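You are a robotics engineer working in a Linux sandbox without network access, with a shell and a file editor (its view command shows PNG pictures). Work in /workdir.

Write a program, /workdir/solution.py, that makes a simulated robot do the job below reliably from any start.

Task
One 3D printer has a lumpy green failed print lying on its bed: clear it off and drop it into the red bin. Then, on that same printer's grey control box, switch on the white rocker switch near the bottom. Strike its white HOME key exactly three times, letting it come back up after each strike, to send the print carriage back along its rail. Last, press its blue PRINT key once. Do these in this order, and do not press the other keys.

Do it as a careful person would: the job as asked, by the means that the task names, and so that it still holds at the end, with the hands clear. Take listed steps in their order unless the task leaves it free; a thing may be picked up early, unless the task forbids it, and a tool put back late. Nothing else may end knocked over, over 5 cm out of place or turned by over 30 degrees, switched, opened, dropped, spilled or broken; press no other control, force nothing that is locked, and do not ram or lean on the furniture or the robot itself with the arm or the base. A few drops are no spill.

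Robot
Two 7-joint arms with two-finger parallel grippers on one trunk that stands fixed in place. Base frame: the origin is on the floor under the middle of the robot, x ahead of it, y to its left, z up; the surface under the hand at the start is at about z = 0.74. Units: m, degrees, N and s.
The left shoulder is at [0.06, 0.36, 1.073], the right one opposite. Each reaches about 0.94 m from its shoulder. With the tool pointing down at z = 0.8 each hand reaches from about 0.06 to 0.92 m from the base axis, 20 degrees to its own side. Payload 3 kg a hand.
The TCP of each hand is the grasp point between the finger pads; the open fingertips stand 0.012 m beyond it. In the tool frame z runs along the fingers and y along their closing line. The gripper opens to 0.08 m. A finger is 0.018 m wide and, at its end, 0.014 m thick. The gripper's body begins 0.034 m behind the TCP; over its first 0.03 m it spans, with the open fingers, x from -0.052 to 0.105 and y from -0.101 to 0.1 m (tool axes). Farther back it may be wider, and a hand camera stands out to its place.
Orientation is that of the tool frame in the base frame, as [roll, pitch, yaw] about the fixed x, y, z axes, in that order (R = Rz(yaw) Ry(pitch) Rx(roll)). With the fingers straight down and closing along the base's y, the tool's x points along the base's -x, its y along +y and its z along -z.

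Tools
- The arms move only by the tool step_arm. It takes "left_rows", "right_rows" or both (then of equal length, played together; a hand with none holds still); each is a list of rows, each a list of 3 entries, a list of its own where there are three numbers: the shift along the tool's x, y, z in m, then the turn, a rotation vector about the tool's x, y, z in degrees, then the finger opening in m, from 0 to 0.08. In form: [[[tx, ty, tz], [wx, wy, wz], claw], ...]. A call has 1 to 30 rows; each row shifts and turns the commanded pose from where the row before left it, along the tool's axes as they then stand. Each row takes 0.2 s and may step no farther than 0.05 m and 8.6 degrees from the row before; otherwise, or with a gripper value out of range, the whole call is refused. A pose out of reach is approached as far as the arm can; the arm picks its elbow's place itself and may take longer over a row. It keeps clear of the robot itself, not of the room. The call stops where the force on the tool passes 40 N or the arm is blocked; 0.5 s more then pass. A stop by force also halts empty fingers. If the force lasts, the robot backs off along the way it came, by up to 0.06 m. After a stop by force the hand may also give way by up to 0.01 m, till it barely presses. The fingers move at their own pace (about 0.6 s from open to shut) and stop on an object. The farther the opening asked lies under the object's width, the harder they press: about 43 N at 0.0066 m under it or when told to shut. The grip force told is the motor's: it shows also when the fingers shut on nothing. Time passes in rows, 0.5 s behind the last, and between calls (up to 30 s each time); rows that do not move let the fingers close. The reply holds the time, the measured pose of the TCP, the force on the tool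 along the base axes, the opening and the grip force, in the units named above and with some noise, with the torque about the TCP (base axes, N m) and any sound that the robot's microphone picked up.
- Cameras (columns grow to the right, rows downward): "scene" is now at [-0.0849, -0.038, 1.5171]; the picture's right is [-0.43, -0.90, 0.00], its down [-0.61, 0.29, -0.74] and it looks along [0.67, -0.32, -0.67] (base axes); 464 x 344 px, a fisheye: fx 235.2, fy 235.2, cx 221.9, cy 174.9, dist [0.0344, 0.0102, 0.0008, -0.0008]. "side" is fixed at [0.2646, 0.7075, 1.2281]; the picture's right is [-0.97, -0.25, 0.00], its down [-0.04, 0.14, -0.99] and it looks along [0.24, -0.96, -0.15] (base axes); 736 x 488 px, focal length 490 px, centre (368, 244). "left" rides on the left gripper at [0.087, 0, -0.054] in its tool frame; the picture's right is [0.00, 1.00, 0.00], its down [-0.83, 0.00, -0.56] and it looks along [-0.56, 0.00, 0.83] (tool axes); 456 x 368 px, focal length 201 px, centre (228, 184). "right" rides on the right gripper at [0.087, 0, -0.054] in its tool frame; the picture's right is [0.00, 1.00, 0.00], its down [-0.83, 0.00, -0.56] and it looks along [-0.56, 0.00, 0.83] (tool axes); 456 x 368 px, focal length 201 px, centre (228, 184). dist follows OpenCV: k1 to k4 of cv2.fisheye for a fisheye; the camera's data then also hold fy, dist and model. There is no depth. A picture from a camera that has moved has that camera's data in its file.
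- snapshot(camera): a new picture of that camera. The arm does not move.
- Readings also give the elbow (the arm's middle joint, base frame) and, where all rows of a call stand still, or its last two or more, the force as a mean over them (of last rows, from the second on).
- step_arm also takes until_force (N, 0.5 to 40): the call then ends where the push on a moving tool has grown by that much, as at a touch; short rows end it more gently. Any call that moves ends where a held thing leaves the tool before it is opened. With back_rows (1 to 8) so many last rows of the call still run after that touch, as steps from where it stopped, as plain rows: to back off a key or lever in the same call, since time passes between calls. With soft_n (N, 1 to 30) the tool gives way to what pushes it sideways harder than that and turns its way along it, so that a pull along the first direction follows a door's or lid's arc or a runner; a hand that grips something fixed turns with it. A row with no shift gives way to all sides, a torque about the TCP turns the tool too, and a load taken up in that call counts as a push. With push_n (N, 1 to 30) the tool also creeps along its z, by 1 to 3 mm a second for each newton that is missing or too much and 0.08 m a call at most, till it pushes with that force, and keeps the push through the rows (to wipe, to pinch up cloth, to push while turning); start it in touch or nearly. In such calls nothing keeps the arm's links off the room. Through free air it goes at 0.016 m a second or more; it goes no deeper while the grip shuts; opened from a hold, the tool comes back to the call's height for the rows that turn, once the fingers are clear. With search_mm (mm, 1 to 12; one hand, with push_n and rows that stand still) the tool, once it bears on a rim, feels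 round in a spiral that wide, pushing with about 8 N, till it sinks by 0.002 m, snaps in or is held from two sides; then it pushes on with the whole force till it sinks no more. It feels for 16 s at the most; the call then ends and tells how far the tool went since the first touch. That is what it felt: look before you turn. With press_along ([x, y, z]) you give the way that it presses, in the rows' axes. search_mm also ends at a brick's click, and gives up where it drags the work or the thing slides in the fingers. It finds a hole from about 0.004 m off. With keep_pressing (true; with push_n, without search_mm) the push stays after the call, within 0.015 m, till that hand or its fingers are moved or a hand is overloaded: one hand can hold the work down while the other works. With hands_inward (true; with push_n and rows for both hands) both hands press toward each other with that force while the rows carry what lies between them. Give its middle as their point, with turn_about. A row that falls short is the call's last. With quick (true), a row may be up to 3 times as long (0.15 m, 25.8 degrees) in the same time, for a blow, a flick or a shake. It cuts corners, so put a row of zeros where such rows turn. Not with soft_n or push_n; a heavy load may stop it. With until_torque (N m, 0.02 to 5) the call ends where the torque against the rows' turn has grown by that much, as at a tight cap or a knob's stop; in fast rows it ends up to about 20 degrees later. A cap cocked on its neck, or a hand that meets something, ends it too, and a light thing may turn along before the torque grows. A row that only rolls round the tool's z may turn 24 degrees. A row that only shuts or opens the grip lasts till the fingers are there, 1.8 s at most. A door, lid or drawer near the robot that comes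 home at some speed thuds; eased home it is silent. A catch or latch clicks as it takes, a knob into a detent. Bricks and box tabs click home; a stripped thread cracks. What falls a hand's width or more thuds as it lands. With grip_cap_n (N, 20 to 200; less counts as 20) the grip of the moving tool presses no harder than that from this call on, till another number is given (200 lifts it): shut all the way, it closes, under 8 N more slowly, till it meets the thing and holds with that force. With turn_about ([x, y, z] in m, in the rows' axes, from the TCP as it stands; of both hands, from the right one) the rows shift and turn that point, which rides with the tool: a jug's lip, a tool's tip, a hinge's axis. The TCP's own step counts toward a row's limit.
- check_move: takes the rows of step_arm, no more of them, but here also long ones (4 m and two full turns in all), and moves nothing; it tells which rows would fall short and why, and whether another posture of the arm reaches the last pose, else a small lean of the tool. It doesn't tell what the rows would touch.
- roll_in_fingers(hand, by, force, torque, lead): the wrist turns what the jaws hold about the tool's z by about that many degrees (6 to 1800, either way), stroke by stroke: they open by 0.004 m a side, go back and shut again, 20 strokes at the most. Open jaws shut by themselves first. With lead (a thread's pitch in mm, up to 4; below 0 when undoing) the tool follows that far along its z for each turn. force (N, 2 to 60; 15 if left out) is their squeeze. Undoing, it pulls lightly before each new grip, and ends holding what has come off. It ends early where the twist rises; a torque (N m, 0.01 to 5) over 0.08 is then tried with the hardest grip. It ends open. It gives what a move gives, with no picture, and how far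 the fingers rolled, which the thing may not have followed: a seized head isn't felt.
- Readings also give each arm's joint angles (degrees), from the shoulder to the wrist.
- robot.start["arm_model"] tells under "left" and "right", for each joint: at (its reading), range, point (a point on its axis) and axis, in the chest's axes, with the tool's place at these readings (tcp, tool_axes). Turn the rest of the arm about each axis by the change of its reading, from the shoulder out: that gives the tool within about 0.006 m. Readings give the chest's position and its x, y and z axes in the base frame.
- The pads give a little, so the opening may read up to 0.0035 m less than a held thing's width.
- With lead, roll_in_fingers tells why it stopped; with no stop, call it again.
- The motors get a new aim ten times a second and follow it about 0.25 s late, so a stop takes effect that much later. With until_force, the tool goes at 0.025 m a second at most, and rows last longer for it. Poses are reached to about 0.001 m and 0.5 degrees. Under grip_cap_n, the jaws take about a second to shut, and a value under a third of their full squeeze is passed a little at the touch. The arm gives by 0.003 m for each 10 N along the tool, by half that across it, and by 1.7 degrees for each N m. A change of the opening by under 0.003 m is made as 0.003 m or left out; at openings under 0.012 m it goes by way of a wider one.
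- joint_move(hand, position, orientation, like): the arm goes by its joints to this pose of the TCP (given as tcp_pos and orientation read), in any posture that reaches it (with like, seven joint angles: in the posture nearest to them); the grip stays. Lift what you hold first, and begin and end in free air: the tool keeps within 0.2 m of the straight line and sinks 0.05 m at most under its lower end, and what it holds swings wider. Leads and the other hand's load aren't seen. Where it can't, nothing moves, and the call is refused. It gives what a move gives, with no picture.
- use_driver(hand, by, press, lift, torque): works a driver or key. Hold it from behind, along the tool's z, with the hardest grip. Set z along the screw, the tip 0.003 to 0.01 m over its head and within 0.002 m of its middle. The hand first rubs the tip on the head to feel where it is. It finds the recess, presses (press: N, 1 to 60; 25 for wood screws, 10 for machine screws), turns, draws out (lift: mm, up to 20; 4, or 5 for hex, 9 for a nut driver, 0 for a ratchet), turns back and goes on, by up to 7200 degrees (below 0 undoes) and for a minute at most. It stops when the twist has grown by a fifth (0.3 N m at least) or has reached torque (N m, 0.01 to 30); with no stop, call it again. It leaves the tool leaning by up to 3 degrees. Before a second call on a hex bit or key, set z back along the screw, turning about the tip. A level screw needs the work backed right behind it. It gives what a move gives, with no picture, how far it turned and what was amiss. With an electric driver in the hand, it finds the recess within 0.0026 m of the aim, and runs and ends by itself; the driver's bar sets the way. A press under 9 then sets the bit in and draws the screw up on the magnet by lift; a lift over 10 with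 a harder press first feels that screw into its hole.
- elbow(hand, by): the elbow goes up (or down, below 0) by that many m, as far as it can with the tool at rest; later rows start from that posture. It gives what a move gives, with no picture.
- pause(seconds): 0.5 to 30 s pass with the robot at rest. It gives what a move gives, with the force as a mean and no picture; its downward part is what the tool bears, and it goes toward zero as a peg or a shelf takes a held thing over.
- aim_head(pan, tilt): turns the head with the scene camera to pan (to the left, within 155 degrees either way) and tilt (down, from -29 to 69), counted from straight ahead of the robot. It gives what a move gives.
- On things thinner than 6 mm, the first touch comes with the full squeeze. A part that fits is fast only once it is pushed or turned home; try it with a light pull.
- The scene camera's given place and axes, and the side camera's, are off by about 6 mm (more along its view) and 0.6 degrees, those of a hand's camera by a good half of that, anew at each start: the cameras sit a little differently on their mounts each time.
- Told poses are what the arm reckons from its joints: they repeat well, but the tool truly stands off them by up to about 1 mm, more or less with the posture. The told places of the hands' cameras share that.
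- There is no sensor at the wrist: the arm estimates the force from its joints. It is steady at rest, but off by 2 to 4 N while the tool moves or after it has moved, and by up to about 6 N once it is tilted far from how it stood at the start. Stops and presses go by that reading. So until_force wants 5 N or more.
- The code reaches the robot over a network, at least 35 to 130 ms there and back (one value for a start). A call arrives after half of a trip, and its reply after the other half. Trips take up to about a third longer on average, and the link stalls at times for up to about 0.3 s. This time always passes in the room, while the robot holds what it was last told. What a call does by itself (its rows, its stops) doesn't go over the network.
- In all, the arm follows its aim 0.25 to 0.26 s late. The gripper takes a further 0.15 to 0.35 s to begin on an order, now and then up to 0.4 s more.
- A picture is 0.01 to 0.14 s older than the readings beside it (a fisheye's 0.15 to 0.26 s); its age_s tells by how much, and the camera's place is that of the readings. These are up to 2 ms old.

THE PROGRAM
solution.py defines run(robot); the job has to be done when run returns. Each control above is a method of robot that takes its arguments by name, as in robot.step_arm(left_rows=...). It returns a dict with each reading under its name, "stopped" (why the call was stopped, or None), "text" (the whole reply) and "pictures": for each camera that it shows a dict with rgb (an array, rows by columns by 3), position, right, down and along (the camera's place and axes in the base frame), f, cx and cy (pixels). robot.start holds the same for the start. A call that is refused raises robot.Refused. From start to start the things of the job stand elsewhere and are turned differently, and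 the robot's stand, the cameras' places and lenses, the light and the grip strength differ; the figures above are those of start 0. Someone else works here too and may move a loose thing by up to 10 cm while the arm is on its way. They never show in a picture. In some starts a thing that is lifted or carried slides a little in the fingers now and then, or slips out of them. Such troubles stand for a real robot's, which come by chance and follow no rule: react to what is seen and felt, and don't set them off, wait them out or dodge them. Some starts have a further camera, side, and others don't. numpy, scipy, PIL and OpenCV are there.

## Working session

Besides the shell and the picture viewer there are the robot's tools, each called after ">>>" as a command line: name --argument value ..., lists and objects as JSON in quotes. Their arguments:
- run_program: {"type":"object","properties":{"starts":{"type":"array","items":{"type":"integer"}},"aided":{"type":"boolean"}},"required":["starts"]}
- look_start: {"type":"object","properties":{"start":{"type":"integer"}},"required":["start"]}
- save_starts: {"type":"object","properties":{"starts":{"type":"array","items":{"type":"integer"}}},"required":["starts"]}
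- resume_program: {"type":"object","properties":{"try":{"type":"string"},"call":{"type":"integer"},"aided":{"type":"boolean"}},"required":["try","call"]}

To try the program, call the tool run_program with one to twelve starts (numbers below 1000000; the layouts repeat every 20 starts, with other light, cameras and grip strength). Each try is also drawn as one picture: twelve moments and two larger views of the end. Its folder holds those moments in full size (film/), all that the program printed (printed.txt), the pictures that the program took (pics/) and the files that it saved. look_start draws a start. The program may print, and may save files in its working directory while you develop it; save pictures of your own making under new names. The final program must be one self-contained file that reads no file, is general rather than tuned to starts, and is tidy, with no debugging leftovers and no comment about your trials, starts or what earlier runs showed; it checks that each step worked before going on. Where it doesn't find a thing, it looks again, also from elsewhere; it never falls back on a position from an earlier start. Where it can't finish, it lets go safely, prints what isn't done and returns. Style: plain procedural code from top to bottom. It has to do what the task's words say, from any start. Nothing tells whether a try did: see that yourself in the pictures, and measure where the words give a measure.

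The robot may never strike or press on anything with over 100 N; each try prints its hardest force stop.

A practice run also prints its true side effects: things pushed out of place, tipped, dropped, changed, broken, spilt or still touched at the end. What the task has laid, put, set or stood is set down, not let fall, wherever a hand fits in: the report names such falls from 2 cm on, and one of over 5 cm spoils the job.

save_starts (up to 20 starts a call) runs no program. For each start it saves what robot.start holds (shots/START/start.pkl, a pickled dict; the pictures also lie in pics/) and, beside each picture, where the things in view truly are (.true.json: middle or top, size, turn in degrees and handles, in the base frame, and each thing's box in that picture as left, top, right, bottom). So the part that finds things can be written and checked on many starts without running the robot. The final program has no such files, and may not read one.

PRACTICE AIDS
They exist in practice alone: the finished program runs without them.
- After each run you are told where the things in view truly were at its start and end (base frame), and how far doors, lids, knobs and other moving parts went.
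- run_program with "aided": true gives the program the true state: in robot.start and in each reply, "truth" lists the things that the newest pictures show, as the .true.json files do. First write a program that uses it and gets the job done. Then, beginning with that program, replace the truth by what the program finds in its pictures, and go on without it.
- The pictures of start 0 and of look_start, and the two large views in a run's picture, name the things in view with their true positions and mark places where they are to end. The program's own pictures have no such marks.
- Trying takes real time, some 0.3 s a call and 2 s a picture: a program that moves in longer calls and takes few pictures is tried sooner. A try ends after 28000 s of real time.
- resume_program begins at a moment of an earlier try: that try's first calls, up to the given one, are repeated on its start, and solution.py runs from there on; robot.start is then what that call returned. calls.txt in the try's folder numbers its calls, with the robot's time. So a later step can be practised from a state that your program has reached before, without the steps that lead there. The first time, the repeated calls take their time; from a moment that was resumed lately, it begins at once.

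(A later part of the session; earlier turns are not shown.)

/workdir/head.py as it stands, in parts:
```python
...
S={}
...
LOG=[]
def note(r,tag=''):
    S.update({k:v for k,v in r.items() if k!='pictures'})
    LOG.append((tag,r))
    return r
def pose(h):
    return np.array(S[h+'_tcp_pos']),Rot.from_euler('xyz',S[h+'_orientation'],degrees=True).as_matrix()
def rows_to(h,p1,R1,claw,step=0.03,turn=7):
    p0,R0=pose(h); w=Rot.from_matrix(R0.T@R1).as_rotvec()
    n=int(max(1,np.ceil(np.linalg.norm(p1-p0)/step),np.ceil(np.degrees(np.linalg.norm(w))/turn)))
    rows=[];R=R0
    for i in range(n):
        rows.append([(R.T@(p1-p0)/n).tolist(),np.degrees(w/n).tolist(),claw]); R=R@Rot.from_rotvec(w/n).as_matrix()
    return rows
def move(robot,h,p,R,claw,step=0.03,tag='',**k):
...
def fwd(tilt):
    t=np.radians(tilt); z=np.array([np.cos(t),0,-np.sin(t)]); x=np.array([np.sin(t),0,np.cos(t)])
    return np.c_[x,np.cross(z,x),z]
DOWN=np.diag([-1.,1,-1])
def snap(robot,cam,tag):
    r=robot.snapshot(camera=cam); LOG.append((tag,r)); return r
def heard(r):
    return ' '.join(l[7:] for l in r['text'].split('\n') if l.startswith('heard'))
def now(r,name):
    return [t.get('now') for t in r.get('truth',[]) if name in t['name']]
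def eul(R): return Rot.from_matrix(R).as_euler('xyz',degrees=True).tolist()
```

>>> resume_program --try "002_start0" --call 30

```text
start 0: the program ran to its end; ended at 602 s after 220 calls; force stops 7, the hardest at 40 N; side effects: none; picture: runs/005_start0/film.png
truly, at the start (base frame, m): failed print middle [0.604, -0.2, 0.848], turned -45.0 degrees; failed bin middle [0.439, -0.1, 0.77], turned -47.0 degrees; near printer power switch middle [0.701, 0.052, 0.875], turned to -7.0 degrees (shut -7.0, open 7.0); near printer home button middle [0.703, 0.048, 1.1], slid to -0.0 (shut 0.0, open 0.003); near printer print button middle [0.703, 0.048, 1.15], slid to -0.0 (shut 0.0, open 0.003); printed knob middle [0.765, 0.088, 1.224], turned -70.0 degrees; near printer load button middle [0.703, 0.048, 1.05], slid to -0.0 (shut 0.0, open 0.003); near printer heat button middle [0.703, 0.048, 1.0], slid to -0.0 (shut 0.0, open 0.003)
truly, at the end (base frame, m): failed print middle [0.874, -0.162, 0.848], turned -55.0 degrees; failed bin middle [0.439, -0.1, 0.77], turned -47.0 degrees; near printer power switch middle [0.701, 0.052, 0.875], turned to 7.0 degrees (shut -7.0, open 7.0); near printer home button middle [0.703, 0.048, 1.1], slid to -0.0 (shut 0.0, open 0.003); near printer print button middle [0.703, 0.048, 1.15], slid to -0.0 (shut 0.0, open 0.003); near printer load button middle [0.703, 0.048, 1.05], slid to -0.0 (shut 0.0, open 0.003); near printer heat button middle [0.703, 0.048, 1.0], slid to -0.0 (shut 0.0, open 0.003); printed knob middle [0.765, 0.088, 1.224], turned -70.0 degrees; near printer print head middle [0.756, -0.087, 0.914], slid to -0.0292 (shut 0.0, open 0.3); near printer cable loom middle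 [0.91, -0.105, 0.983]; near printer guide tube middle [0.803, -0.248, 1.101]; near printer gantry middle [0.778, -0.259, 0.925], slid to -0.0198 (shut 0.0, open 0.2); failed print middle [0.379, -0.156, 0.755], turned -45.0 degrees; failed print middle [0.343, -0.117, 0.755], turned -50.0 degrees; failed print middle [0.384, -0.082, 0.755], turned -40.0 degrees; build sheet middle [0.841, -0.258, 0.835], turned -91.0 degrees
truly, parts that move: near printer power switch turns from -7 (shut) to 7 (open) degrees: -7 at the start, -7 to 7 on the way, 7 at the end; near printer home button slides from 0 (shut) to 3 (open) mm: -0 at the start, -0 to 3 on the way, -0 at the end; near printer print button slides from 0 (shut) to 3 (open) mm: -0 at the start, -0 to -0 on the way, -0 at the end; near printer load button slides from 0 (shut) to 3 (open) mm: -0 at the start, -0 to -0 on the way, -0 at the end; near printer heat button slides from 0 (shut) to 3 (open) mm: -0 at the start, -0 to -0 on the way, -0 at the end; near printer print head slides from 0 (shut) to 300 (open) mm: -0.1 at the start, -29.2 to -0.1 on the way, -29.2 at the end; near printer gantry slides from 0 (shut) to 200 (open) mm: -0.2 at the start, -19.8 to -0.2 on the way, -19.8 at the end; near printer bed slides from -10 (shut) to 200 (open) mm: 1 at the start, 0.8 to 175.9 on the way, 1 at the end
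 1.1005] [-178.6, -80.1, -1.4] [] stopped in row 6 (left hand): the force on the tool passed its limit at 40 N (the readings are from after the stop); the commanded pose is now the measured one | click, click
46 [-0.001   0.0007] [0.6878, 0.0464, 1.1012] [-178.8, -80.3, -1.1] [] stopped in row 7 (left hand): the force on the tool passed its limit at 40 N (the readings are from after the stop); the commanded pose is now the measured one | click, click
52 [-0.0005  0.0001] [0.6825, 0.0475, 1.0999] [178.9, -80.2, 1.1] [] None | click, click
61 [0.0009 0.0001] [0.6883, 0.0484, 1.0998] [-178.7, -79.9, -1.3] [] stopped in row 7 (left hand): the force on the tool passed its limit at 40 N (the readings are from after the stop); the commanded pose is now the measured one | click, click
63 [ 0.0008 -0.0005] [0.6884, 0.049, 1.0989] [-179.4, -80.3, -0.6] [] stopped in row 6 (left hand): the force on the tool passed its limit at 40 N (the readings are from after the stop); the commanded pose is now the measured one | click, click
69 [ 0.0009 -0.0003] [0.6883, 0.0482, 1.0994] [177.2, -80.4, 2.7] [] stopped in row 6 (left hand): the force on the tool passed its limit at 40 N (the readings are from after the stop); the commanded pose is now the measured one | click, click
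74 [-0.0002  0.0007] [0.6822, 0.0471, 1.0999] [177.6, -80.0, 2.4] [] None | click, click
97 [0.001  0.0001] [0.6816, 0.0487, 1.0996] [-179.9, -79.6, -0.6] [] None | click, click
104 [-0.      0.0005] [0.688, 0.048, 1.1003] [179.9, -80.3, -0.3] [] stopped in row 6 (left hand): the force on the tool passed its limit at 40 N (the readings are from after the stop); the commanded pose is now the measured one | click, click
113 [-0.     -0.0007] [0.6821, 0.0482, 1.0997] [179.8, -80.0, 0.1] [] None | click, click
131 [ 0.0006 -0.0005] [0.6817, 0.0477, 1.0994] [178.5, -79.9, 1.7] [] None | click, click
149 [0.0004 0.0006] [0.6884, 0.0486, 1.1003] [-179.2, -79.7, -0.5] [] stopped in row 7 (left hand): the force on the tool passed its limit at 40 N (the readings are from after the stop); the commanded pose is now the measured one | click
169 [-0.0006  0.0001] [0.6818, 0.0474, 1.0998] [-178.8, -80.3, -1.3] [] None | click, click
175 [ 0.0008 -0.0007] [0.6822, 0.0484, 1.0994] [179.0, -80.1, 0.7] [] None | click, click
191 [ 0.0009 -0.0007] [0.6824, 0.0481, 1.0997] [-179.3, -79.7, -0.8] [] None | click, click
194 [0.0006 0.0004] [0.682, 0.048, 1.0993] [178.4, -80.3, 1.8] [] None | click, click
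t10 shut bad 19 of 200
```

```bash
cd /workdir; head -12 runs/005_start0/printed.txt | cut -c1-200; cat head.py > solution.py; cat >> solution.py <<'E'
def run(robot):
    note(robot.start,'start')
    k=np.array([0.699,0.048,1.1]); rng=np.random.default_rng(0)
    for name,tilt,claw,oy,oz,N in (('t10 edge centre',10,0.0,0,-0.006,40),('t0 flat',0,0.0,0,0,40),('t10 one finger edge',10,0.03,0.022,-0.006,40),('t10 one finger',10,0.03,0.022,0,40)):
      R=fwd(tilt)
      print(name)
      bad=0
      move(robot,'left',k+[-0.03,oy,oz],R,claw)
      move(robot,'left',k+[-0.025,oy,oz],R,claw)
      for i in range(N):
        o=rng.uniform(-0.001,0.001,2)
        p0,R0=pose('left'); a=k+[-0.0165,o[0]+oy,o[1]+oz]
        rows=rows_to('left',a,R,claw)
        rows+=[[(R.T@[0.002,0,0]).tolist(),[0,0,0],claw]]*6+[[(R.T@[-0.007,0,0]).tolist(),[0,0,0],claw]]
        r=robot.step_arm(left_rows=rows,until_force=8,back_rows=1); S.update(r)
        h=heard(r)
        if h!='click' or '40 N' in (r['stopped'] or ''):
            bad+=1; print(i,o.round(4),S['left_tcp_pos'],'40 N' in (r['stopped'] or ''),'|',h)
            move(robot,'left',k+[-0.02,oy,oz],R,claw)
        elif i<1: print(r['text'].split('head pan')[1],S['left_tcp_pos'],S['clock'])
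      print(name,'bad',bad,'of',N)
E
```

```text
t10 shut
None [0.6814, 0.0481, 1.0999] 56.8
None [0.6819, 0.0472, 1.0991] 59.6
None [0.682, 0.0483, 1.1003] 62.3
9 [-0.0004 -0.0002] [0.6826, 0.0473, 1.0998] [179.5, -80.2, 0.7] [] None | click, click
17 [ 0.0001 -0.0004] [0.6818, 0.0482, 1.0999] [-179.5, -80.0, -0.5] [] None | click, click
25 [ 0.0006 -0.0005] [0.6878, 0.048, 1.099] [178.9, -80.0, 1.2] [] stopped in row 8 (left hand): the force on the tool changed by as much as was asked; the commanded pose now lies on the row's line, a
32 [-0.0004  0.0003] [0.6878, 0.0469, 1.1005] [-178.6, -80.1, -1.4] [] stopped in row 6 (left hand): the force on the tool passed its limit at 40 N (the readings are from after the stop); the commande
46 [-0.001   0.0007] [0.6878, 0.0464, 1.1012] [-178.8, -80.3, -1.1] [] stopped in row 7 (left hand): the force on the tool passed its limit at 40 N (the readings are from after the stop); the commande
52 [-0.0005  0.0001] [0.6825, 0.0475, 1.0999] [178.9, -80.2, 1.1] [] None | click, click
61 [0.0009 0.0001] [0.6883, 0.0484, 1.0998] [-178.7, -79.9, -1.3] [] stopped in row 7 (left hand): the force on the tool passed its limit at 40 N (the readings are from after the stop); the commanded 
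63 [ 0.0008 -0.0005] [0.6884, 0.049, 1.0989] [-179.4, -80.3, -0.6] [] stopped in row 6 (left hand): the force on the tool passed its limit at 40 N (the readings are from after the stop); the commanded
```

>>> resume_program --try "002_start0" --call 30

```text
start 0: the program ran to its end; ended at 488 s after 172 calls; force stops 3, the hardest at 40 N; side effects: none; picture: runs/006_start0/film.png
truly, at the start (base frame, m): failed print middle [0.604, -0.2, 0.848], turned -45.0 degrees; failed bin middle [0.439, -0.1, 0.77], turned -47.0 degrees; near printer power switch middle [0.701, 0.052, 0.875], turned to -7.0 degrees (shut -7.0, open 7.0); near printer home button middle [0.703, 0.048, 1.1], slid to -0.0 (shut 0.0, open 0.003); near printer print button middle [0.703, 0.048, 1.15], slid to -0.0 (shut 0.0, open 0.003); printed knob middle [0.765, 0.088, 1.224], turned -70.0 degrees; near printer load button middle [0.703, 0.048, 1.05], slid to -0.0 (shut 0.0, open 0.003); near printer heat button middle [0.703, 0.048, 1.0], slid to -0.0 (shut 0.0, open 0.003)
truly, at the end (base frame, m): failed print middle [0.679, -0.161, 0.848], turned -55.0 degrees; failed bin middle [0.439, -0.1, 0.77], turned -47.0 degrees; near printer power switch middle [0.701, 0.052, 0.875], turned to 7.0 degrees (shut -7.0, open 7.0); near printer home button middle [0.703, 0.048, 1.1], slid to -0.0 (shut 0.0, open 0.003); near printer print button middle [0.703, 0.048, 1.15], slid to -0.0 (shut 0.0, open 0.003); near printer load button middle [0.703, 0.048, 1.05], slid to -0.0 (shut 0.0, open 0.003); near printer heat button middle [0.703, 0.048, 1.0], slid to -0.0 (shut 0.0, open 0.003); printed knob middle [0.765, 0.088, 1.224], turned -70.0 degrees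; near printer print head middle [0.755, -0.116, 0.933], slid to -0.0001 (shut 0.0, open 0.3); near printer guide tube middle [0.804, -0.264, 1.102]; near printer cable loom middle [0.91, -0.116, 0.993]; build sheet middle [0.655, -0.257, 0.835], turned -90.0 degrees; near printer gantry middle [0.778, -0.259, 0.945], slid to -0.0002 (shut 0.0, open 0.2); near printer bed middle [0.66, -0.257, 0.825], slid to 0.001 (shut -0.01, open 0.2); failed print middle [0.379, -0.156, 0.755], turned -45.0 degrees; failed print middle [0.343, -0.117, 0.755], turned -50.0 degrees
truly, parts that move: near printer power switch turns from -7 (shut) to 7 (open) degrees: -7 at the start, -7 to 7 on the way, 7 at the end; near printer home button slides from 0 (shut) to 3 (open) mm: -0 at the start, -0 to 2.7 on the way, -0 at the end; near printer print button slides from 0 (shut) to 3 (open) mm: -0 at the start, -0 to -0 on the way, -0 at the end; near printer load button slides from 0 (shut) to 3 (open) mm: -0 at the start, -0 to -0 on the way, -0 at the end; near printer heat button slides from 0 (shut) to 3 (open) mm: -0 at the start, -0 to -0 on the way, -0 at the end; near printer print head slides from 0 (shut) to 300 (open) mm: -0.1 at the start, -29.2 to -0.1 on the way, -0.1 at the end; near printer gantry slides from 0 (shut) to 200 (open) mm: -0.2 at the start, -19.8 to -0.2 on the way, -0.2 at the end; near printer bed slides from -10 (shut) to 200 (open) mm: 1 at the start, 0.8 to 177.1 on the way, 1 at the end
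t10 edge centre
, tilt: [-0.1, 45.0]
heard: click [0.6822, 0.0482, 1.0932] 57.9
22 [-0.0002  0.0008] [0.6877, 0.048, 1.0945] True | click, click
t10 edge centre bad 1 of 40
t0 flat
, tilt: [-0.1, 45.0]
heard: click
stops so far: 1, the hardest at 40 N
stopped in row 8 (left hand): the force on the tool changed by as much as was asked; the commanded pose now lies on the row's line, as far along as the tool got [0.6892, 0.0479, 1.0997] 168.3
26 [0.0006 0.0001] [0.6892, 0.0479, 1.1002] True | click, click
29 [ 0.0009 -0.0003] [0.689, 0.0484, 1.0997] True | click
t0 flat bad 2 of 40
t10 one finger edge
, tilt: [-0.1, 45.0]
heard: click
stops so far: 3, the hardest at 40 N [0.6823, 0.0701, 1.0937] 274.5
t10 one finger edge bad 0 of 40
t10 one finger
, tilt: [-0.1, 45.0]
heard: click
stops so far: 3, the hardest at 40 N [0.6827, 0.0692, 1.1003] 383.7
21 [ 0.0008 -0.    ] [0.6821, 0.0707, 1.0997] False | click, click
t10 one finger bad 1 of 40
```

```bash
cd /workdir; d=$(ls -d runs/* | tail -1); echo $d; cat $d/printed.txt
```

```text
runs/006_start0
t10 edge centre
, tilt: [-0.1, 45.0]
heard: click [0.6822, 0.0482, 1.0932] 57.9
22 [-0.0002  0.0008] [0.6877, 0.048, 1.0945] True | click, click
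t10 edge centre bad 1 of 40
t0 flat
, tilt: [-0.1, 45.0]
heard: click
stops so far: 1, the hardest at 40 N
stopped in row 8 (left hand): the force on the tool changed by as much as was asked; the commanded pose now lies on the row's line, as far along as the tool got [0.6892, 0.0479, 1.0997] 168.3
26 [0.0006 0.0001] [0.6892, 0.0479, 1.1002] True | click, click
29 [ 0.0009 -0.0003] [0.689, 0.0484, 1.0997] True | click
t0 flat bad 2 of 40
t10 one finger edge
, tilt: [-0.1, 45.0]
heard: click
stops so far: 3, the hardest at 40 N [0.6823, 0.0701, 1.0937] 274.5
t10 one finger edge bad 0 of 40
t10 one finger
, tilt: [-0.1, 45.0]
heard: click
stops so far: 3, the hardest at 40 N [0.6827, 0.0692, 1.1003] 383.7
21 [ 0.0008 -0.    ] [0.6821, 0.0707, 1.0997] False | click, click
t10 one finger bad 1 of 40
```

```bash
cd /workdir; cat head.py > solution.py; cat >> solution.py <<'E'
def run(robot):
    note(robot.start,'start')
    k=np.array([0.699,0.048,1.1]); R=fwd(10); claw=0.0
    def row(d): return [(R.T@[d,0,0]).tolist(),[0,0,0],claw]
    def settle(x):
        move(robot,'left',[x,k[1],k[2]],R,claw)
    settle(0.675); settle(0.682); x0=S['left_tcp_pos'][0]; print(x0)
    for name,depth,N in (('short',0.0060,70),('bottom',0.0080,70)):
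      print(name); res=[]
      for i in range(N):
        if i%10==0:
            r=robot.step_arm(left_rows=[row(depth/3)]*3); S.update(r); print('   depth',S['left_tcp_pos'],now(r,'home'),S['left_contact_force'],heard(r),r['stopped'])
            r=robot.step_arm(left_rows=[row(-depth)]); S.update(r); print('   back',S['left_tcp_pos'],heard(r))
        r=robot.step_arm(left_rows=[row(depth/3)]*3+[row(0),row(-depth)]); S.update(r)
        res.append(heard(r).count('click'))
        if r['stopped']:
            print(i,r['stopped'][:70],heard(r),S['left_tcp_pos']); settle(0.675); settle(0.682)
      print(name,res)
E
```

```text
(no output)
```

>>> resume_program --try "002_start0" --call 30 --aided true

```text
start 0: the program ran to its end; ended at 312 s after 170 calls; force stops 0; side effects: none; picture: runs/007_start0/film.png
truly, at the start (base frame, m): failed print middle [0.604, -0.2, 0.848], turned -45.0 degrees; failed bin middle [0.439, -0.1, 0.77], turned -47.0 degrees; near printer power switch middle [0.701, 0.052, 0.875], turned to -7.0 degrees (shut -7.0, open 7.0); near printer home button middle [0.703, 0.048, 1.1], slid to -0.0 (shut 0.0, open 0.003); near printer print button middle [0.703, 0.048, 1.15], slid to -0.0 (shut 0.0, open 0.003); printed knob middle [0.765, 0.088, 1.224], turned -70.0 degrees; near printer load button middle [0.703, 0.048, 1.05], slid to -0.0 (shut 0.0, open 0.003); near printer heat button middle [0.703, 0.048, 1.0], slid to -0.0 (shut 0.0, open 0.003)
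truly, at the end (base frame, m): failed print middle [0.67, -0.159, 0.848], turned -56.0 degrees; failed bin middle [0.439, -0.1, 0.77], turned -47.0 degrees; near printer power switch middle [0.701, 0.052, 0.875], turned to 7.0 degrees (shut -7.0, open 7.0); near printer home button middle [0.703, 0.048, 1.1], slid to -0.0 (shut 0.0, open 0.003); near printer print button middle [0.703, 0.048, 1.15], slid to -0.0 (shut 0.0, open 0.003); near printer load button middle [0.703, 0.048, 1.05], slid to -0.0 (shut 0.0, open 0.003); near printer heat button middle [0.703, 0.048, 1.0], slid to -0.0 (shut 0.0, open 0.003); printed knob middle [0.765, 0.088, 1.224], turned -70.0 degrees; near printer print head middle [0.755, -0.116, 0.933], slid to -0.0001 (shut 0.0, open 0.3); near printer cable loom middle [0.91, -0.116, 0.993]; near printer guide tube middle [0.804, -0.264, 1.102]; build sheet middle [0.653, -0.257, 0.835], turned -90.0 degrees; near printer gantry middle [0.778, -0.259, 0.945], slid to -0.0002 (shut 0.0, open 0.2); near printer bed middle [0.66, -0.257, 0.825], slid to 0.001 (shut -0.01, open 0.2); failed print middle [0.379, -0.156, 0.755], turned -45.0 degrees; failed print middle [0.343, -0.117, 0.755], turned -50.0 degrees
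truly, parts that move: near printer power switch turns from -7 (shut) to 7 (open) degrees: -7 at the start, -7 to 7 on the way, 7 at the end; near printer home button slides from 0 (shut) to 3 (open) mm: -0 at the start, -0 to 3 on the way, -0 at the end; near printer print button slides from 0 (shut) to 3 (open) mm: -0 at the start, -0 to -0 on the way, -0 at the end; near printer load button slides from 0 (shut) to 3 (open) mm: -0 at the start, -0 to -0 on the way, -0 at the end; near printer heat button slides from 0 (shut) to 3 (open) mm: -0 at the start, -0 to -0 on the way, -0 at the end; near printer print head slides from 0 (shut) to 300 (open) mm: -0.1 at the start, -29.2 to -0.1 on the way, -0.1 at the end; near printer gantry slides from 0 (shut) to 200 (open) mm: -0.2 at the start, -19.8 to -0.2 on the way, -0.2 at the end; near printer bed slides from -10 (shut) to 200 (open) mm: 1 at the start, 1 to 178.3 on the way, 1 at the end
0.6822
short
   depth [0.688, 0.0479, 1.0995] [0.0024] [-3.6, 0.2, 3.2] click None
   back [0.6828, 0.0477, 1.0995] 
   depth [0.6888, 0.0481, 1.0983] [0.003] [-4.2, -1.8, 2.3] click None
   back [0.6842, 0.0481, 1.0988] 
   depth [0.6885, 0.0479, 1.0971] [0.003] [-5.7, -1.5, 3.4] click None
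   back [0.6846, 0.0483, 1.0973] 
   depth [0.6886, 0.048, 1.0952] [0.003] [-9.0, -0.2, 3.1] click None
   back [0.6855, 0.0478, 1.0959] 
   depth [0.6888, 0.0483, 1.0947] [0.003] [-11.5, 2.4, 2.1] click None
   back [0.6864, 0.0483, 1.0944] 
   depth [0.6887, 0.0481, 1.0932] [0.003] [-14.1, 2.0, 3.8]  None
   back [0.6875, 0.0481, 1.0931] 
   depth [0.6889, 0.048, 1.0917] [0.003] [-17.3, 3.7, 4.9]  None
   back [0.6882, 0.048, 1.0917] 
short [1, 1, 1, 1, 1, 1, 1, 1, 1, 1, 1, 1, 1, 1, 1, 1, 1, 1, 1, 1, 1, 1, 1, 1, 1, 1, 2, 1, 1, 1, 1, 1, 1, 1, 1, 1, 1, 1, 1, 1, 1, 1, 1, 1, 0, 1, 0, 0, 1, 0, 0, 0, 0, 0, 0, 0, 0, 0, 0, 0, 0, 0, 0, 0, 0, 0, 0, 0, 0, 0]
bottom
   depth [0.6889, 0.0479, 1.0907] [0.003] [-20.9, 3.5, 4.0]  None
   back [0.6885, 0.0479, 1.0907] 
   depth [0.6887, 0.0478, 1.092] [0.003] [-19.0, 4.8, 0.8]  None
   back [0.688, 0.0481, 1.0922] 
   depth [0.6889, 0.0478, 1.0927] [0.003] [-20.1, 3.6, 1.2]  None
   back [0.6875, 0.0479, 1.0926] 
   depth [0.6889, 0.0486, 1.0941] [0.003] [-16.1, 3.1, 1.8] click None
   back [0.6866, 0.0484, 1.0945] 
   depth [0.6888, 0.0484, 1.0955] [0.003] [-14.8, 2.3, 5.1] click None
   back [0.6854, 0.0483, 1.0956] 
   depth [0.6888, 0.0477, 1.0972] [0.003] [-10.0, -0.2, 3.0] click None
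   back [0.685, 0.0487, 1.097] 
   depth [0.6887, 0.0477, 1.0978] [0.003] [-8.8, -0.5, 2.9] click None
   back [0.6844, 0.0491, 1.0977] 
bottom [0, 0, 0, 0, 0, 0, 0, 0, 0, 0, 0, 0, 0, 0, 0, 0, 0, 0, 0, 0, 0, 1, 0, 0, 0, 1, 1, 1, 1, 1, 1, 1, 1, 1, 1, 1, 1, 1, 1, 1, 1, 1, 1, 1, 1, 1, 1, 1, 1, 1, 1, 1, 1, 1, 1, 1, 1, 1, 1, 1, 1, 1, 1, 1, 1, 1, 1, 1, 1, 1]
```

```bash
cd /workdir; d=$(ls -d runs/* | tail -1); echo $d; cat $d/printed.txt
```

```text
runs/007_start0
0.6822
short
   depth [0.688, 0.0479, 1.0995] [0.0024] [-3.6, 0.2, 3.2] click None
   back [0.6828, 0.0477, 1.0995] 
   depth [0.6888, 0.0481, 1.0983] [0.003] [-4.2, -1.8, 2.3] click None
   back [0.6842, 0.0481, 1.0988] 
   depth [0.6885, 0.0479, 1.0971] [0.003] [-5.7, -1.5, 3.4] click None
   back [0.6846, 0.0483, 1.0973] 
   depth [0.6886, 0.048, 1.0952] [0.003] [-9.0, -0.2, 3.1] click None
   back [0.6855, 0.0478, 1.0959] 
   depth [0.6888, 0.0483, 1.0947] [0.003] [-11.5, 2.4, 2.1] click None
   back [0.6864, 0.0483, 1.0944] 
   depth [0.6887, 0.0481, 1.0932] [0.003] [-14.1, 2.0, 3.8]  None
   back [0.6875, 0.0481, 1.0931] 
   depth [0.6889, 0.048, 1.0917] [0.003] [-17.3, 3.7, 4.9]  None
   back [0.6882, 0.048, 1.0917] 
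short [1, 1, 1, 1, 1, 1, 1, 1, 1, 1, 1, 1, 1, 1, 1, 1, 1, 1, 1, 1, 1, 1, 1, 1, 1, 1, 2, 1, 1, 1, 1, 1, 1, 1, 1, 1, 1, 1, 1, 1, 1, 1, 1, 1, 0, 1, 0, 0, 1, 0, 0, 0, 0, 0, 0, 0, 0, 0, 0, 0, 0, 0, 0, 0, 0, 0, 0, 0, 0, 0]
bottom
   depth [0.6889, 0.0479, 1.0907] [0.003] [-20.9, 3.5, 4.0]  None
   back [0.6885, 0.0479, 1.0907] 
   depth [0.6887, 0.0478, 1.092] [0.003] [-19.0, 4.8, 0.8]  None
   back [0.688, 0.0481, 1.0922] 
   depth [0.6889, 0.0478, 1.0927] [0.003] [-20.1, 3.6, 1.2]  None
   back [0.6875, 0.0479, 1.0926] 
   depth [0.6889, 0.0486, 1.0941] [0.003] [-16.1, 3.1, 1.8] click None
   back [0.6866, 0.0484, 1.0945] 
   depth [0.6888, 0.0484, 1.0955] [0.003] [-14.8, 2.3, 5.1] click None
   back [0.6854, 0.0483, 1.0956] 
   depth [0.6888, 0.0477, 1.0972] [0.003] [-10.0, -0.2, 3.0] click None
   back [0.685, 0.0487, 1.097] 
   depth [0.6887, 0.0477, 1.0978] [0.003] [-8.8, -0.5, 2.9] click None
   back [0.6844, 0.0491, 1.0977] 
bottom [0, 0, 0, 0, 0, 0, 0, 0, 0, 0, 0, 0, 0, 0, 0, 0, 0, 0, 0, 0, 0, 1, 0, 0, 0, 1, 1, 1, 1, 1, 1, 1, 1, 1, 1, 1, 1, 1, 1, 1, 1, 1, 1, 1, 1, 1, 1, 1, 1, 1, 1, 1, 1, 1, 1, 1, 1, 1, 1, 1, 1, 1, 1, 1, 1, 1, 1, 1, 1, 1]
```

```bash
cd /workdir; cat head.py > solution.py; cat >> solution.py <<'E'
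def run(robot):
    note(robot.start,'start')
    k=np.array([0.699,0.048,1.1]); R=fwd(10)
    rows=rows_to('left',k,R,0.0,0.002); print(rows[0],len(rows))
    r=note(robot.step_arm(left_rows=rows[:9]))
    print(S['left_tcp_pos'],S['left_contact_force'],now(r,'home'),now(r,'printer bed'),r['stopped'],heard(r))
    for i in range(2):
        r=note(robot.pause(seconds=0.5))
        print(S['left_tcp_pos'],S['left_contact_force'],now(r,'home'),now(r,'printer bed'),r['stopped'],heard(r))
E
```

```text
(no output)
```

>>> resume_program --try "002_start0" --call 30 --aided true

```text
start 0: the program ran to its end; ended at 57 s after 3 calls; force stops 1, the hardest at 40 N; side effects: printer1 home is still touched; picture: runs/008_start0/film.png
truly, at the start (base frame, m): failed print middle [0.604, -0.2, 0.848], turned -45.0 degrees; failed bin middle [0.439, -0.1, 0.77], turned -47.0 degrees; near printer power switch middle [0.701, 0.052, 0.875], turned to -7.0 degrees (shut -7.0, open 7.0); near printer home button middle [0.703, 0.048, 1.1], slid to -0.0 (shut 0.0, open 0.003); near printer print button middle [0.703, 0.048, 1.15], slid to -0.0 (shut 0.0, open 0.003); printed knob middle [0.765, 0.088, 1.224], turned -70.0 degrees; near printer load button middle [0.703, 0.048, 1.05], slid to -0.0 (shut 0.0, open 0.003); near printer heat button middle [0.703, 0.048, 1.0], slid to -0.0 (shut 0.0, open 0.003)
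truly, at the end (base frame, m): failed print middle [0.671, -0.158, 0.848], turned -57.0 degrees; failed bin middle [0.439, -0.1, 0.77], turned -47.0 degrees; near printer power switch middle [0.701, 0.052, 0.875], turned to 7.0 degrees (shut -7.0, open 7.0); near printer home button middle [0.705, 0.048, 1.1], slid to 0.0026 (shut 0.0, open 0.003); near printer print button middle [0.703, 0.048, 1.15], slid to -0.0 (shut 0.0, open 0.003); near printer load button middle [0.703, 0.048, 1.05], slid to -0.0 (shut 0.0, open 0.003); near printer heat button middle [0.703, 0.048, 1.0], slid to -0.0 (shut 0.0, open 0.003); printed knob middle [0.765, 0.088, 1.224], turned -70.0 degrees; near printer print head middle [0.755, -0.116, 0.933], slid to -0.0001 (shut 0.0, open 0.3); near printer cable loom middle [0.91, -0.116, 0.993]; near printer guide tube middle [0.804, -0.264, 1.102]; build sheet middle [0.654, -0.257, 0.835], turned -90.0 degrees; near printer gantry middle [0.778, -0.259, 0.945], slid to -0.0002 (shut 0.0, open 0.2); near printer bed middle [0.66, -0.257, 0.825], slid to 0.0008 (shut -0.01, open 0.2); failed print middle [0.379, -0.156, 0.755], turned -45.0 degrees; failed print middle [0.343, -0.117, 0.755], turned -50.0 degrees
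truly, parts that move: near printer power switch turns from -7 (shut) to 7 (open) degrees: -7 at the start, -7 to 7 on the way, 7 at the end; near printer home button slides from 0 (shut) to 3 (open) mm: -0 at the start, -0 to 2.6 on the way, 2.6 at the end; near printer print button slides from 0 (shut) to 3 (open) mm: -0 at the start, -0 to -0 on the way, -0 at the end; near printer load button slides from 0 (shut) to 3 (open) mm: -0 at the start, -0 to -0 on the way, -0 at the end; near printer heat button slides from 0 (shut) to 3 (open) mm: -0 at the start, -0 to -0 on the way, -0 at the end; near printer print head slides from 0 (shut) to 300 (open) mm: -0.1 at the start, -7.1 to -0.1 on the way, -0.1 at the end; near printer gantry slides from 0 (shut) to 200 (open) mm: -0.2 at the start, -0.2 to -0.2 on the way, -0.2 at the end; near printer bed slides from -10 (shut) to 200 (open) mm: 1 at the start, 0.8 to 30.9 on the way, 0.8 at the end
[[0.00034289178805456725, 5.108644797921714e-05, 0.001952044198665178], [0.008956910117772388, -0.02727272034959688, -0.0015551778206943276], 0.0] 11
[0.688, 0.048, 1.0999] [-3.7, -2.2, 4.1] [0.0008] [0.0309] stopped in row 8 (left hand): the force on the tool passed its limit at 40 N (the readings are from after the stop); the commanded pose is now the measured one click, click
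[0.688, 0.0481, 1.1001] [-4.3, -2.1, 4.1] [0.0026] [0.0008] None click, click, click
[0.688, 0.0481, 1.1001] [-4.3, -2.2, 3.9] [0.0026] [0.0008] None
```

```bash
cd /workdir; cat head.py > solution.py; cat >> solution.py <<'E'
def run(robot):
    note(robot.start,'start')
    k=np.array([0.699,0.048,1.1]); rng=np.random.default_rng(0)
    for name,tilt,claw,oy,oz,step,n,N in (('fast',10,0.0,0,0,0.004,3,40),('slow',10,0.0,0,0,0.0006,13,120)):
      R=fwd(tilt)
      print(name)
      bad=0
      move(robot,'left',k+[-0.02,oy,oz],R,claw)
      for i in range(N):
        o=rng.uniform(-0.001,0.001,2)
        p0,R0=pose('left'); a=k+[-0.0145,o[0]+oy,o[1]+oz]
        rows=rows_to('left',a,R,claw)
        rows+=[[(R.T@[step,0,0]).tolist(),[0,0,0],claw]]*n+[[(R.T@[-0.006,0,0]).tolist(),[0,0,0],claw]]
        r=robot.step_arm(left_rows=rows,until_force=6,back_rows=1); S.update(r)
        h=heard(r)
        if h!='click' or r['stopped']:
            bad+=1; print(i,o.round(4),S['left_tcp_pos'],(r['stopped'] or '')[11:75],'|',h)
            r=move(robot,'left',k+[-0.018,oy,oz],R,claw)
            if heard(r): print('    +',heard(r))
        elif i<1: print(r['text'].split('head pan')[1],S['left_tcp_pos'],S['clock'])
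      print(name,'bad',bad,'of',N)
E
```

```text
(no output)
```

>>> resume_program --try "002_start0" --call 30

```text
start 0: the program ran to its end; ended at 598 s after 176 calls; force stops 9, the hardest at 40 N; side effects: none; picture: runs/009_start0/film.png
truly, at the start (base frame, m): failed print middle [0.604, -0.2, 0.848], turned -45.0 degrees; failed bin middle [0.439, -0.1, 0.77], turned -47.0 degrees; near printer power switch middle [0.701, 0.052, 0.875], turned to -7.0 degrees (shut -7.0, open 7.0); near printer home button middle [0.703, 0.048, 1.1], slid to -0.0 (shut 0.0, open 0.003); near printer print button middle [0.703, 0.048, 1.15], slid to -0.0 (shut 0.0, open 0.003); printed knob middle [0.765, 0.088, 1.224], turned -70.0 degrees; near printer load button middle [0.703, 0.048, 1.05], slid to -0.0 (shut 0.0, open 0.003); near printer heat button middle [0.703, 0.048, 1.0], slid to -0.0 (shut 0.0, open 0.003)
truly, at the end (base frame, m): failed print middle [0.869, -0.161, 0.848], turned -57.0 degrees; failed bin middle [0.439, -0.1, 0.77], turned -47.0 degrees; near printer power switch middle [0.701, 0.052, 0.875], turned to 7.0 degrees (shut -7.0, open 7.0); near printer home button middle [0.703, 0.048, 1.1], slid to -0.0 (shut 0.0, open 0.003); near printer print button middle [0.703, 0.048, 1.15], slid to -0.0 (shut 0.0, open 0.003); near printer load button middle [0.703, 0.048, 1.05], slid to -0.0 (shut 0.0, open 0.003); near printer heat button middle [0.703, 0.048, 1.0], slid to -0.0 (shut 0.0, open 0.003); printed knob middle [0.765, 0.088, 1.224], turned -70.0 degrees; near printer print head middle [0.756, -0.087, 0.914], slid to -0.0292 (shut 0.0, open 0.3); near printer cable loom middle [0.91, -0.105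, 0.983]; near printer guide tube middle [0.803, -0.248, 1.101]; near printer gantry middle [0.778, -0.259, 0.925], slid to -0.0198 (shut 0.0, open 0.2); failed print middle [0.379, -0.156, 0.755], turned -45.0 degrees; failed print middle [0.343, -0.117, 0.755], turned -50.0 degrees; failed print middle [0.384, -0.082, 0.755], turned -40.0 degrees; build sheet middle [0.838, -0.258, 0.835], turned -91.0 degrees
truly, parts that move: near printer power switch turns from -7 (shut) to 7 (open) degrees: -7 at the start, -7 to 7 on the way, 7 at the end; near printer home button slides from 0 (shut) to 3 (open) mm: -0 at the start, -0 to 2.9 on the way, -0 at the end; near printer print button slides from 0 (shut) to 3 (open) mm: -0 at the start, -0 to -0 on the way, -0 at the end; near printer load button slides from 0 (shut) to 3 (open) mm: -0 at the start, -0 to -0 on the way, -0 at the end; near printer heat button slides from 0 (shut) to 3 (open) mm: -0 at the start, -0 to -0 on the way, -0 at the end; near printer print head slides from 0 (shut) to 300 (open) mm: -0.1 at the start, -29.2 to -0.1 on the way, -29.2 at the end; near printer gantry slides from 0 (shut) to 200 (open) mm: -0.2 at the start, -19.8 to -0.2 on the way, -19.8 at the end; near printer bed slides from -10 (shut) to 200 (open) mm: 1 at the start, 0.8 to 174.4 on the way, 1 at the end
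fast
, tilt: [-0.1, 45.0]
heard: click [0.6825, 0.0487, 1.0998] 56.0
1 [-0.0009 -0.001 ] [0.6878, 0.0472, 1.0987] row 4 (left hand): the force on the tool passed its limit at 40  | click, click, click
    + click, click, click
2 [0.0006 0.0008] [0.6881, 0.0489, 1.1011] row 4 (left hand): the force on the tool passed its limit at 40  | click, click
5 [ 0.0006 -0.001 ] [0.6879, 0.0487, 1.0988] row 4 (left hand): the force on the tool passed its limit at 40  | click
10 [-0.0009 -0.0008] [0.6884, 0.0467, 1.0987] row 4 (left hand): the force on the tool passed its limit at 40  | click, click
12 [ 0.0002 -0.0002] [0.6834, 0.0482, 1.1002]  | click, click
17 [ 0.0001 -0.0004] [0.688, 0.0478, 1.0991] row 5 (left hand): the force on the tool changed by as much as w | click, click
18 [-0.      0.0008] [0.6879, 0.0478, 1.1002] row 4 (left hand): the force on the tool passed its limit at 40  | click, click
22 [-0.0002  0.0008] [0.688, 0.0481, 1.1012] row 4 (left hand): the force on the tool passed its limit at 40  | click, click
29 [-0.0005 -0.0009] [0.6879, 0.0473, 1.0984] row 4 (left hand): the force on the tool passed its limit at 40  | click, click
30 [-0.0002 -0.0006] [0.6881, 0.0478, 1.099] row 5 (left hand): the force on the tool changed by as much as w | click
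31 [-0.0008  0.0002] [0.683, 0.0472, 1.1006]  | click, click
32 [-0.0004  0.0003] [0.6875, 0.0471, 1.101] row 4 (left hand): the force on the tool passed its limit at 40  | click, click
33 [-0.0006  0.0009] [0.6881, 0.0476, 1.1005] row 4 (left hand): the force on the tool passed its limit at 40  | click
fast bad 13 of 40
slow
, tilt: [-0.1, 45.0]
heard: click
stops so far: 9, the hardest at 40 N [0.6832, 0.0482, 1.1002] 149.8
49 [0.0009 0.0005] [0.6878, 0.0486, 1.1006] row 15 (left hand): the force on the tool changed by as much as  | click
slow bad 1 of 120
```

```bash
cd /workdir; d=$(ls -d runs/* | tail -1); echo $d; cat $d/printed.txt
```

```text
runs/009_start0
fast
, tilt: [-0.1, 45.0]
heard: click [0.6825, 0.0487, 1.0998] 56.0
1 [-0.0009 -0.001 ] [0.6878, 0.0472, 1.0987] row 4 (left hand): the force on the tool passed its limit at 40  | click, click, click
    + click, click, click
2 [0.0006 0.0008] [0.6881, 0.0489, 1.1011] row 4 (left hand): the force on the tool passed its limit at 40  | click, click
5 [ 0.0006 -0.001 ] [0.6879, 0.0487, 1.0988] row 4 (left hand): the force on the tool passed its limit at 40  | click
10 [-0.0009 -0.0008] [0.6884, 0.0467, 1.0987] row 4 (left hand): the force on the tool passed its limit at 40  | click, click
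12 [ 0.0002 -0.0002] [0.6834, 0.0482, 1.1002]  | click, click
17 [ 0.0001 -0.0004] [0.688, 0.0478, 1.0991] row 5 (left hand): the force on the tool changed by as much as w | click, click
18 [-0.      0.0008] [0.6879, 0.0478, 1.1002] row 4 (left hand): the force on the tool passed its limit at 40  | click, click
22 [-0.0002  0.0008] [0.688, 0.0481, 1.1012] row 4 (left hand): the force on the tool passed its limit at 40  | click, click
29 [-0.0005 -0.0009] [0.6879, 0.0473, 1.0984] row 4 (left hand): the force on the tool passed its limit at 40  | click, click
30 [-0.0002 -0.0006] [0.6881, 0.0478, 1.099] row 5 (left hand): the force on the tool changed by as much as w | click
31 [-0.0008  0.0002] [0.683, 0.0472, 1.1006]  | click, click
32 [-0.0004  0.0003] [0.6875, 0.0471, 1.101] row 4 (left hand): the force on the tool passed its limit at 40  | click, click
33 [-0.0006  0.0009] [0.6881, 0.0476, 1.1005] row 4 (left hand): the force on the tool passed its limit at 40  | click
fast bad 13 of 40
slow
, tilt: [-0.1, 45.0]
heard: click
stops so far: 9, the hardest at 40 N [0.6832, 0.0482, 1.1002] 149.8
49 [0.0009 0.0005] [0.6878, 0.0486, 1.1006] row 15 (left hand): the force on the tool changed by as much as  | click
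slow bad 1 of 120
```

```bash
cd /workdir; python3 - <<'E'
import pickle
L=pickle.load(open('runs/003_start0/log.pkl','rb'))
for tag,r in L[:22]:
    T=r.get('truth',[])
    print(tag,r.get('clock'),[t['centre'] for t in T if 'failed' in t['name']][:2])
E
cat head.py > solution.py; cat >> solution.py <<'E'
def tilted(t,yaw=0):
    return Rot.from_euler('z',yaw,degrees=True).as_matrix()@Rot.from_euler('y',-t,degrees=True).as_matrix()@DOWN
def tr(name): return np.array([t for t in S['truth'] if t['name']==name][0]['centre'])
def rep(tag): print(tag,S['clock'],S['right_tcp_pos'],'print',tr('failed print'),'bin',tr('failed bin'),S['right_width'],S['right_grasp_force'],S['stopped'] and S['stopped'][:60],heard(S))
def run(robot):
    note(robot.start,'start')
    try:
        note(robot.aim_head(pan=0,tilt=45),'head'); snap(robot,'scene','scene')
        p=tr('failed print'); b=tr('failed bin'); k=tr('near printer home button')
        rep('start')
        move(robot,'left',[0.42,0.33,1.33],DOWN,0.08)
        move(robot,'right',[p[0]-0.13,p[1]+0.03,1.28],DOWN,0.08)
        move(robot,'right',[p[0]-0.13,p[1]+0.05,1.12],DOWN,0.08);snap(robot,'right','A');rep('A')
        move(robot,'right',[p[0]-0.10,p[1]-0.06,1.02],DOWN,0.08);snap(robot,'right','B');rep('B')
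        R=tilted(15)
        for i in range(5):
            p=tr('failed print')
            move(robot,'right',p-0.075*R[:,2],R,0.08);snap(robot,'right','C');rep('C')
            note(robot.pause(seconds=1.0))
            if np.linalg.norm(tr('failed print')-p)<0.003:break
        move(robot,'right',p-0.03*R[:,2],R,0.08,step=0.01,until_force=8);snap(robot,'right','D');rep('D')
        move(robot,'right',p+[0,0,0.006],R,0.08,step=0.004,until_force=8);snap(robot,'right','E');rep('E')
        note(robot.step_arm(right_rows=[[[0,0,0],[0,0,0],0.0]]*5));rep('grip')
        q,_=pose('right')
        move(robot,'right',q+[0,0,0.03],R,0.0,step=0.01);snap(robot,'right','F');rep('F')
        b=tr('failed bin')
        move(robot,'right',[b[0],b[1],0.90],tilted(0,-45),0.0,step=0.02);snap(robot,'right','G');rep('G')
        b=tr('failed bin')
        move(robot,'right',[b[0]-0.02,b[1]+0.04,0.87],tilted(0,-45),0.0,step=0.02);snap(robot,'right','H');rep('H')
        move(robot,'right',[b[0]-0.02,b[1]+0.04,0.82],tilted(0,-45),0.0,step=0.01);rep('low')
        note(robot.step_arm(right_rows=[[[0,0,0],[0,0,0],0.055]]*4));rep('open')
        move(robot,'right',[b[0],b[1],0.98],tilted(0,-45),0.08);snap(robot,'right','I');rep('I')
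        move(robot,'right',[0.45,-0.3,1.15],DOWN,0.08)
        R=fwd(10)
        note(robot.joint_move(hand='left',position=[k[0]-0.24,k[1]+0.08,1.17],orientation=eul(R),like=[14,-5,11,135,-135,40,-30]),'flip');snap(robot,'left','K1')
        move(robot,'left',k+[-0.17,-0.03,0.02],R,0.08);snap(robot,'left','K2')
        move(robot,'left',k+[-0.08,0.02,-0.01],R,0.08);snap(robot,'left','K3')
        move(robot,'left',k+[-0.09,0.0,-0.22],R,0.08);snap(robot,'left','K4')
    finally:
        pickle.dump(LOG,open('log.pkl','wb'))
E
```

```text
start 0.0 [[0.604, -0.2, 0.848], [0.439, -0.1, 0.77]]
flip 3.6 [[0.604, -0.2, 0.848], [0.439, -0.1, 0.77]]
p0 None [[0.604, -0.2, 0.848], [0.439, -0.1, 0.77]]
panel1 5.1 [[0.604, -0.2, 0.848], [0.439, -0.1, 0.77]]
p1 None [[0.604, -0.2, 0.848], [0.439, -0.1, 0.77]]
panel2 6.7 [[0.604, -0.2, 0.848], [0.439, -0.1, 0.77]]
p2 None [[0.604, -0.2, 0.848], [0.439, -0.1, 0.77]]
panel3 8.9 [[0.604, -0.2, 0.848], [0.439, -0.1, 0.77]]
p3 None [[0.604, -0.2, 0.848], [0.439, -0.1, 0.77]]
panel4 10.6 [[0.604, -0.2, 0.848], [0.439, -0.1, 0.77]]
p4 None [[0.604, -0.2, 0.848], [0.439, -0.1, 0.77]]
panel5 12.1 [[0.604, -0.2, 0.848], [0.439, -0.1, 0.77]]
panel5 12.9 [[0.604, -0.2, 0.848], [0.439, -0.1, 0.77]]
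p5 None [[0.604, -0.2, 0.848], [0.439, -0.1, 0.77]]
rock 16.4 [[0.604, -0.2, 0.848], [0.439, -0.1, 0.77]]
p6 None [[0.604, -0.2, 0.848], [0.439, -0.1, 0.77]]
p6 None [[0.604, -0.2, 0.848], [0.439, -0.1, 0.77]]
panel6 18.0 [[0.604, -0.2, 0.848], [0.439, -0.1, 0.77]]
p7 None [[0.604, -0.2, 0.848], [0.439, -0.1, 0.77]]
key0 20.4 [[0.604, -0.2, 0.848], [0.439, -0.1, 0.77]]
key1 21.4 [[0.604, -0.2, 0.848], [0.439, -0.1, 0.77]]
 22.6 [[0.604, -0.2, 0.848], [0.439, -0.1, 0.77]]
```

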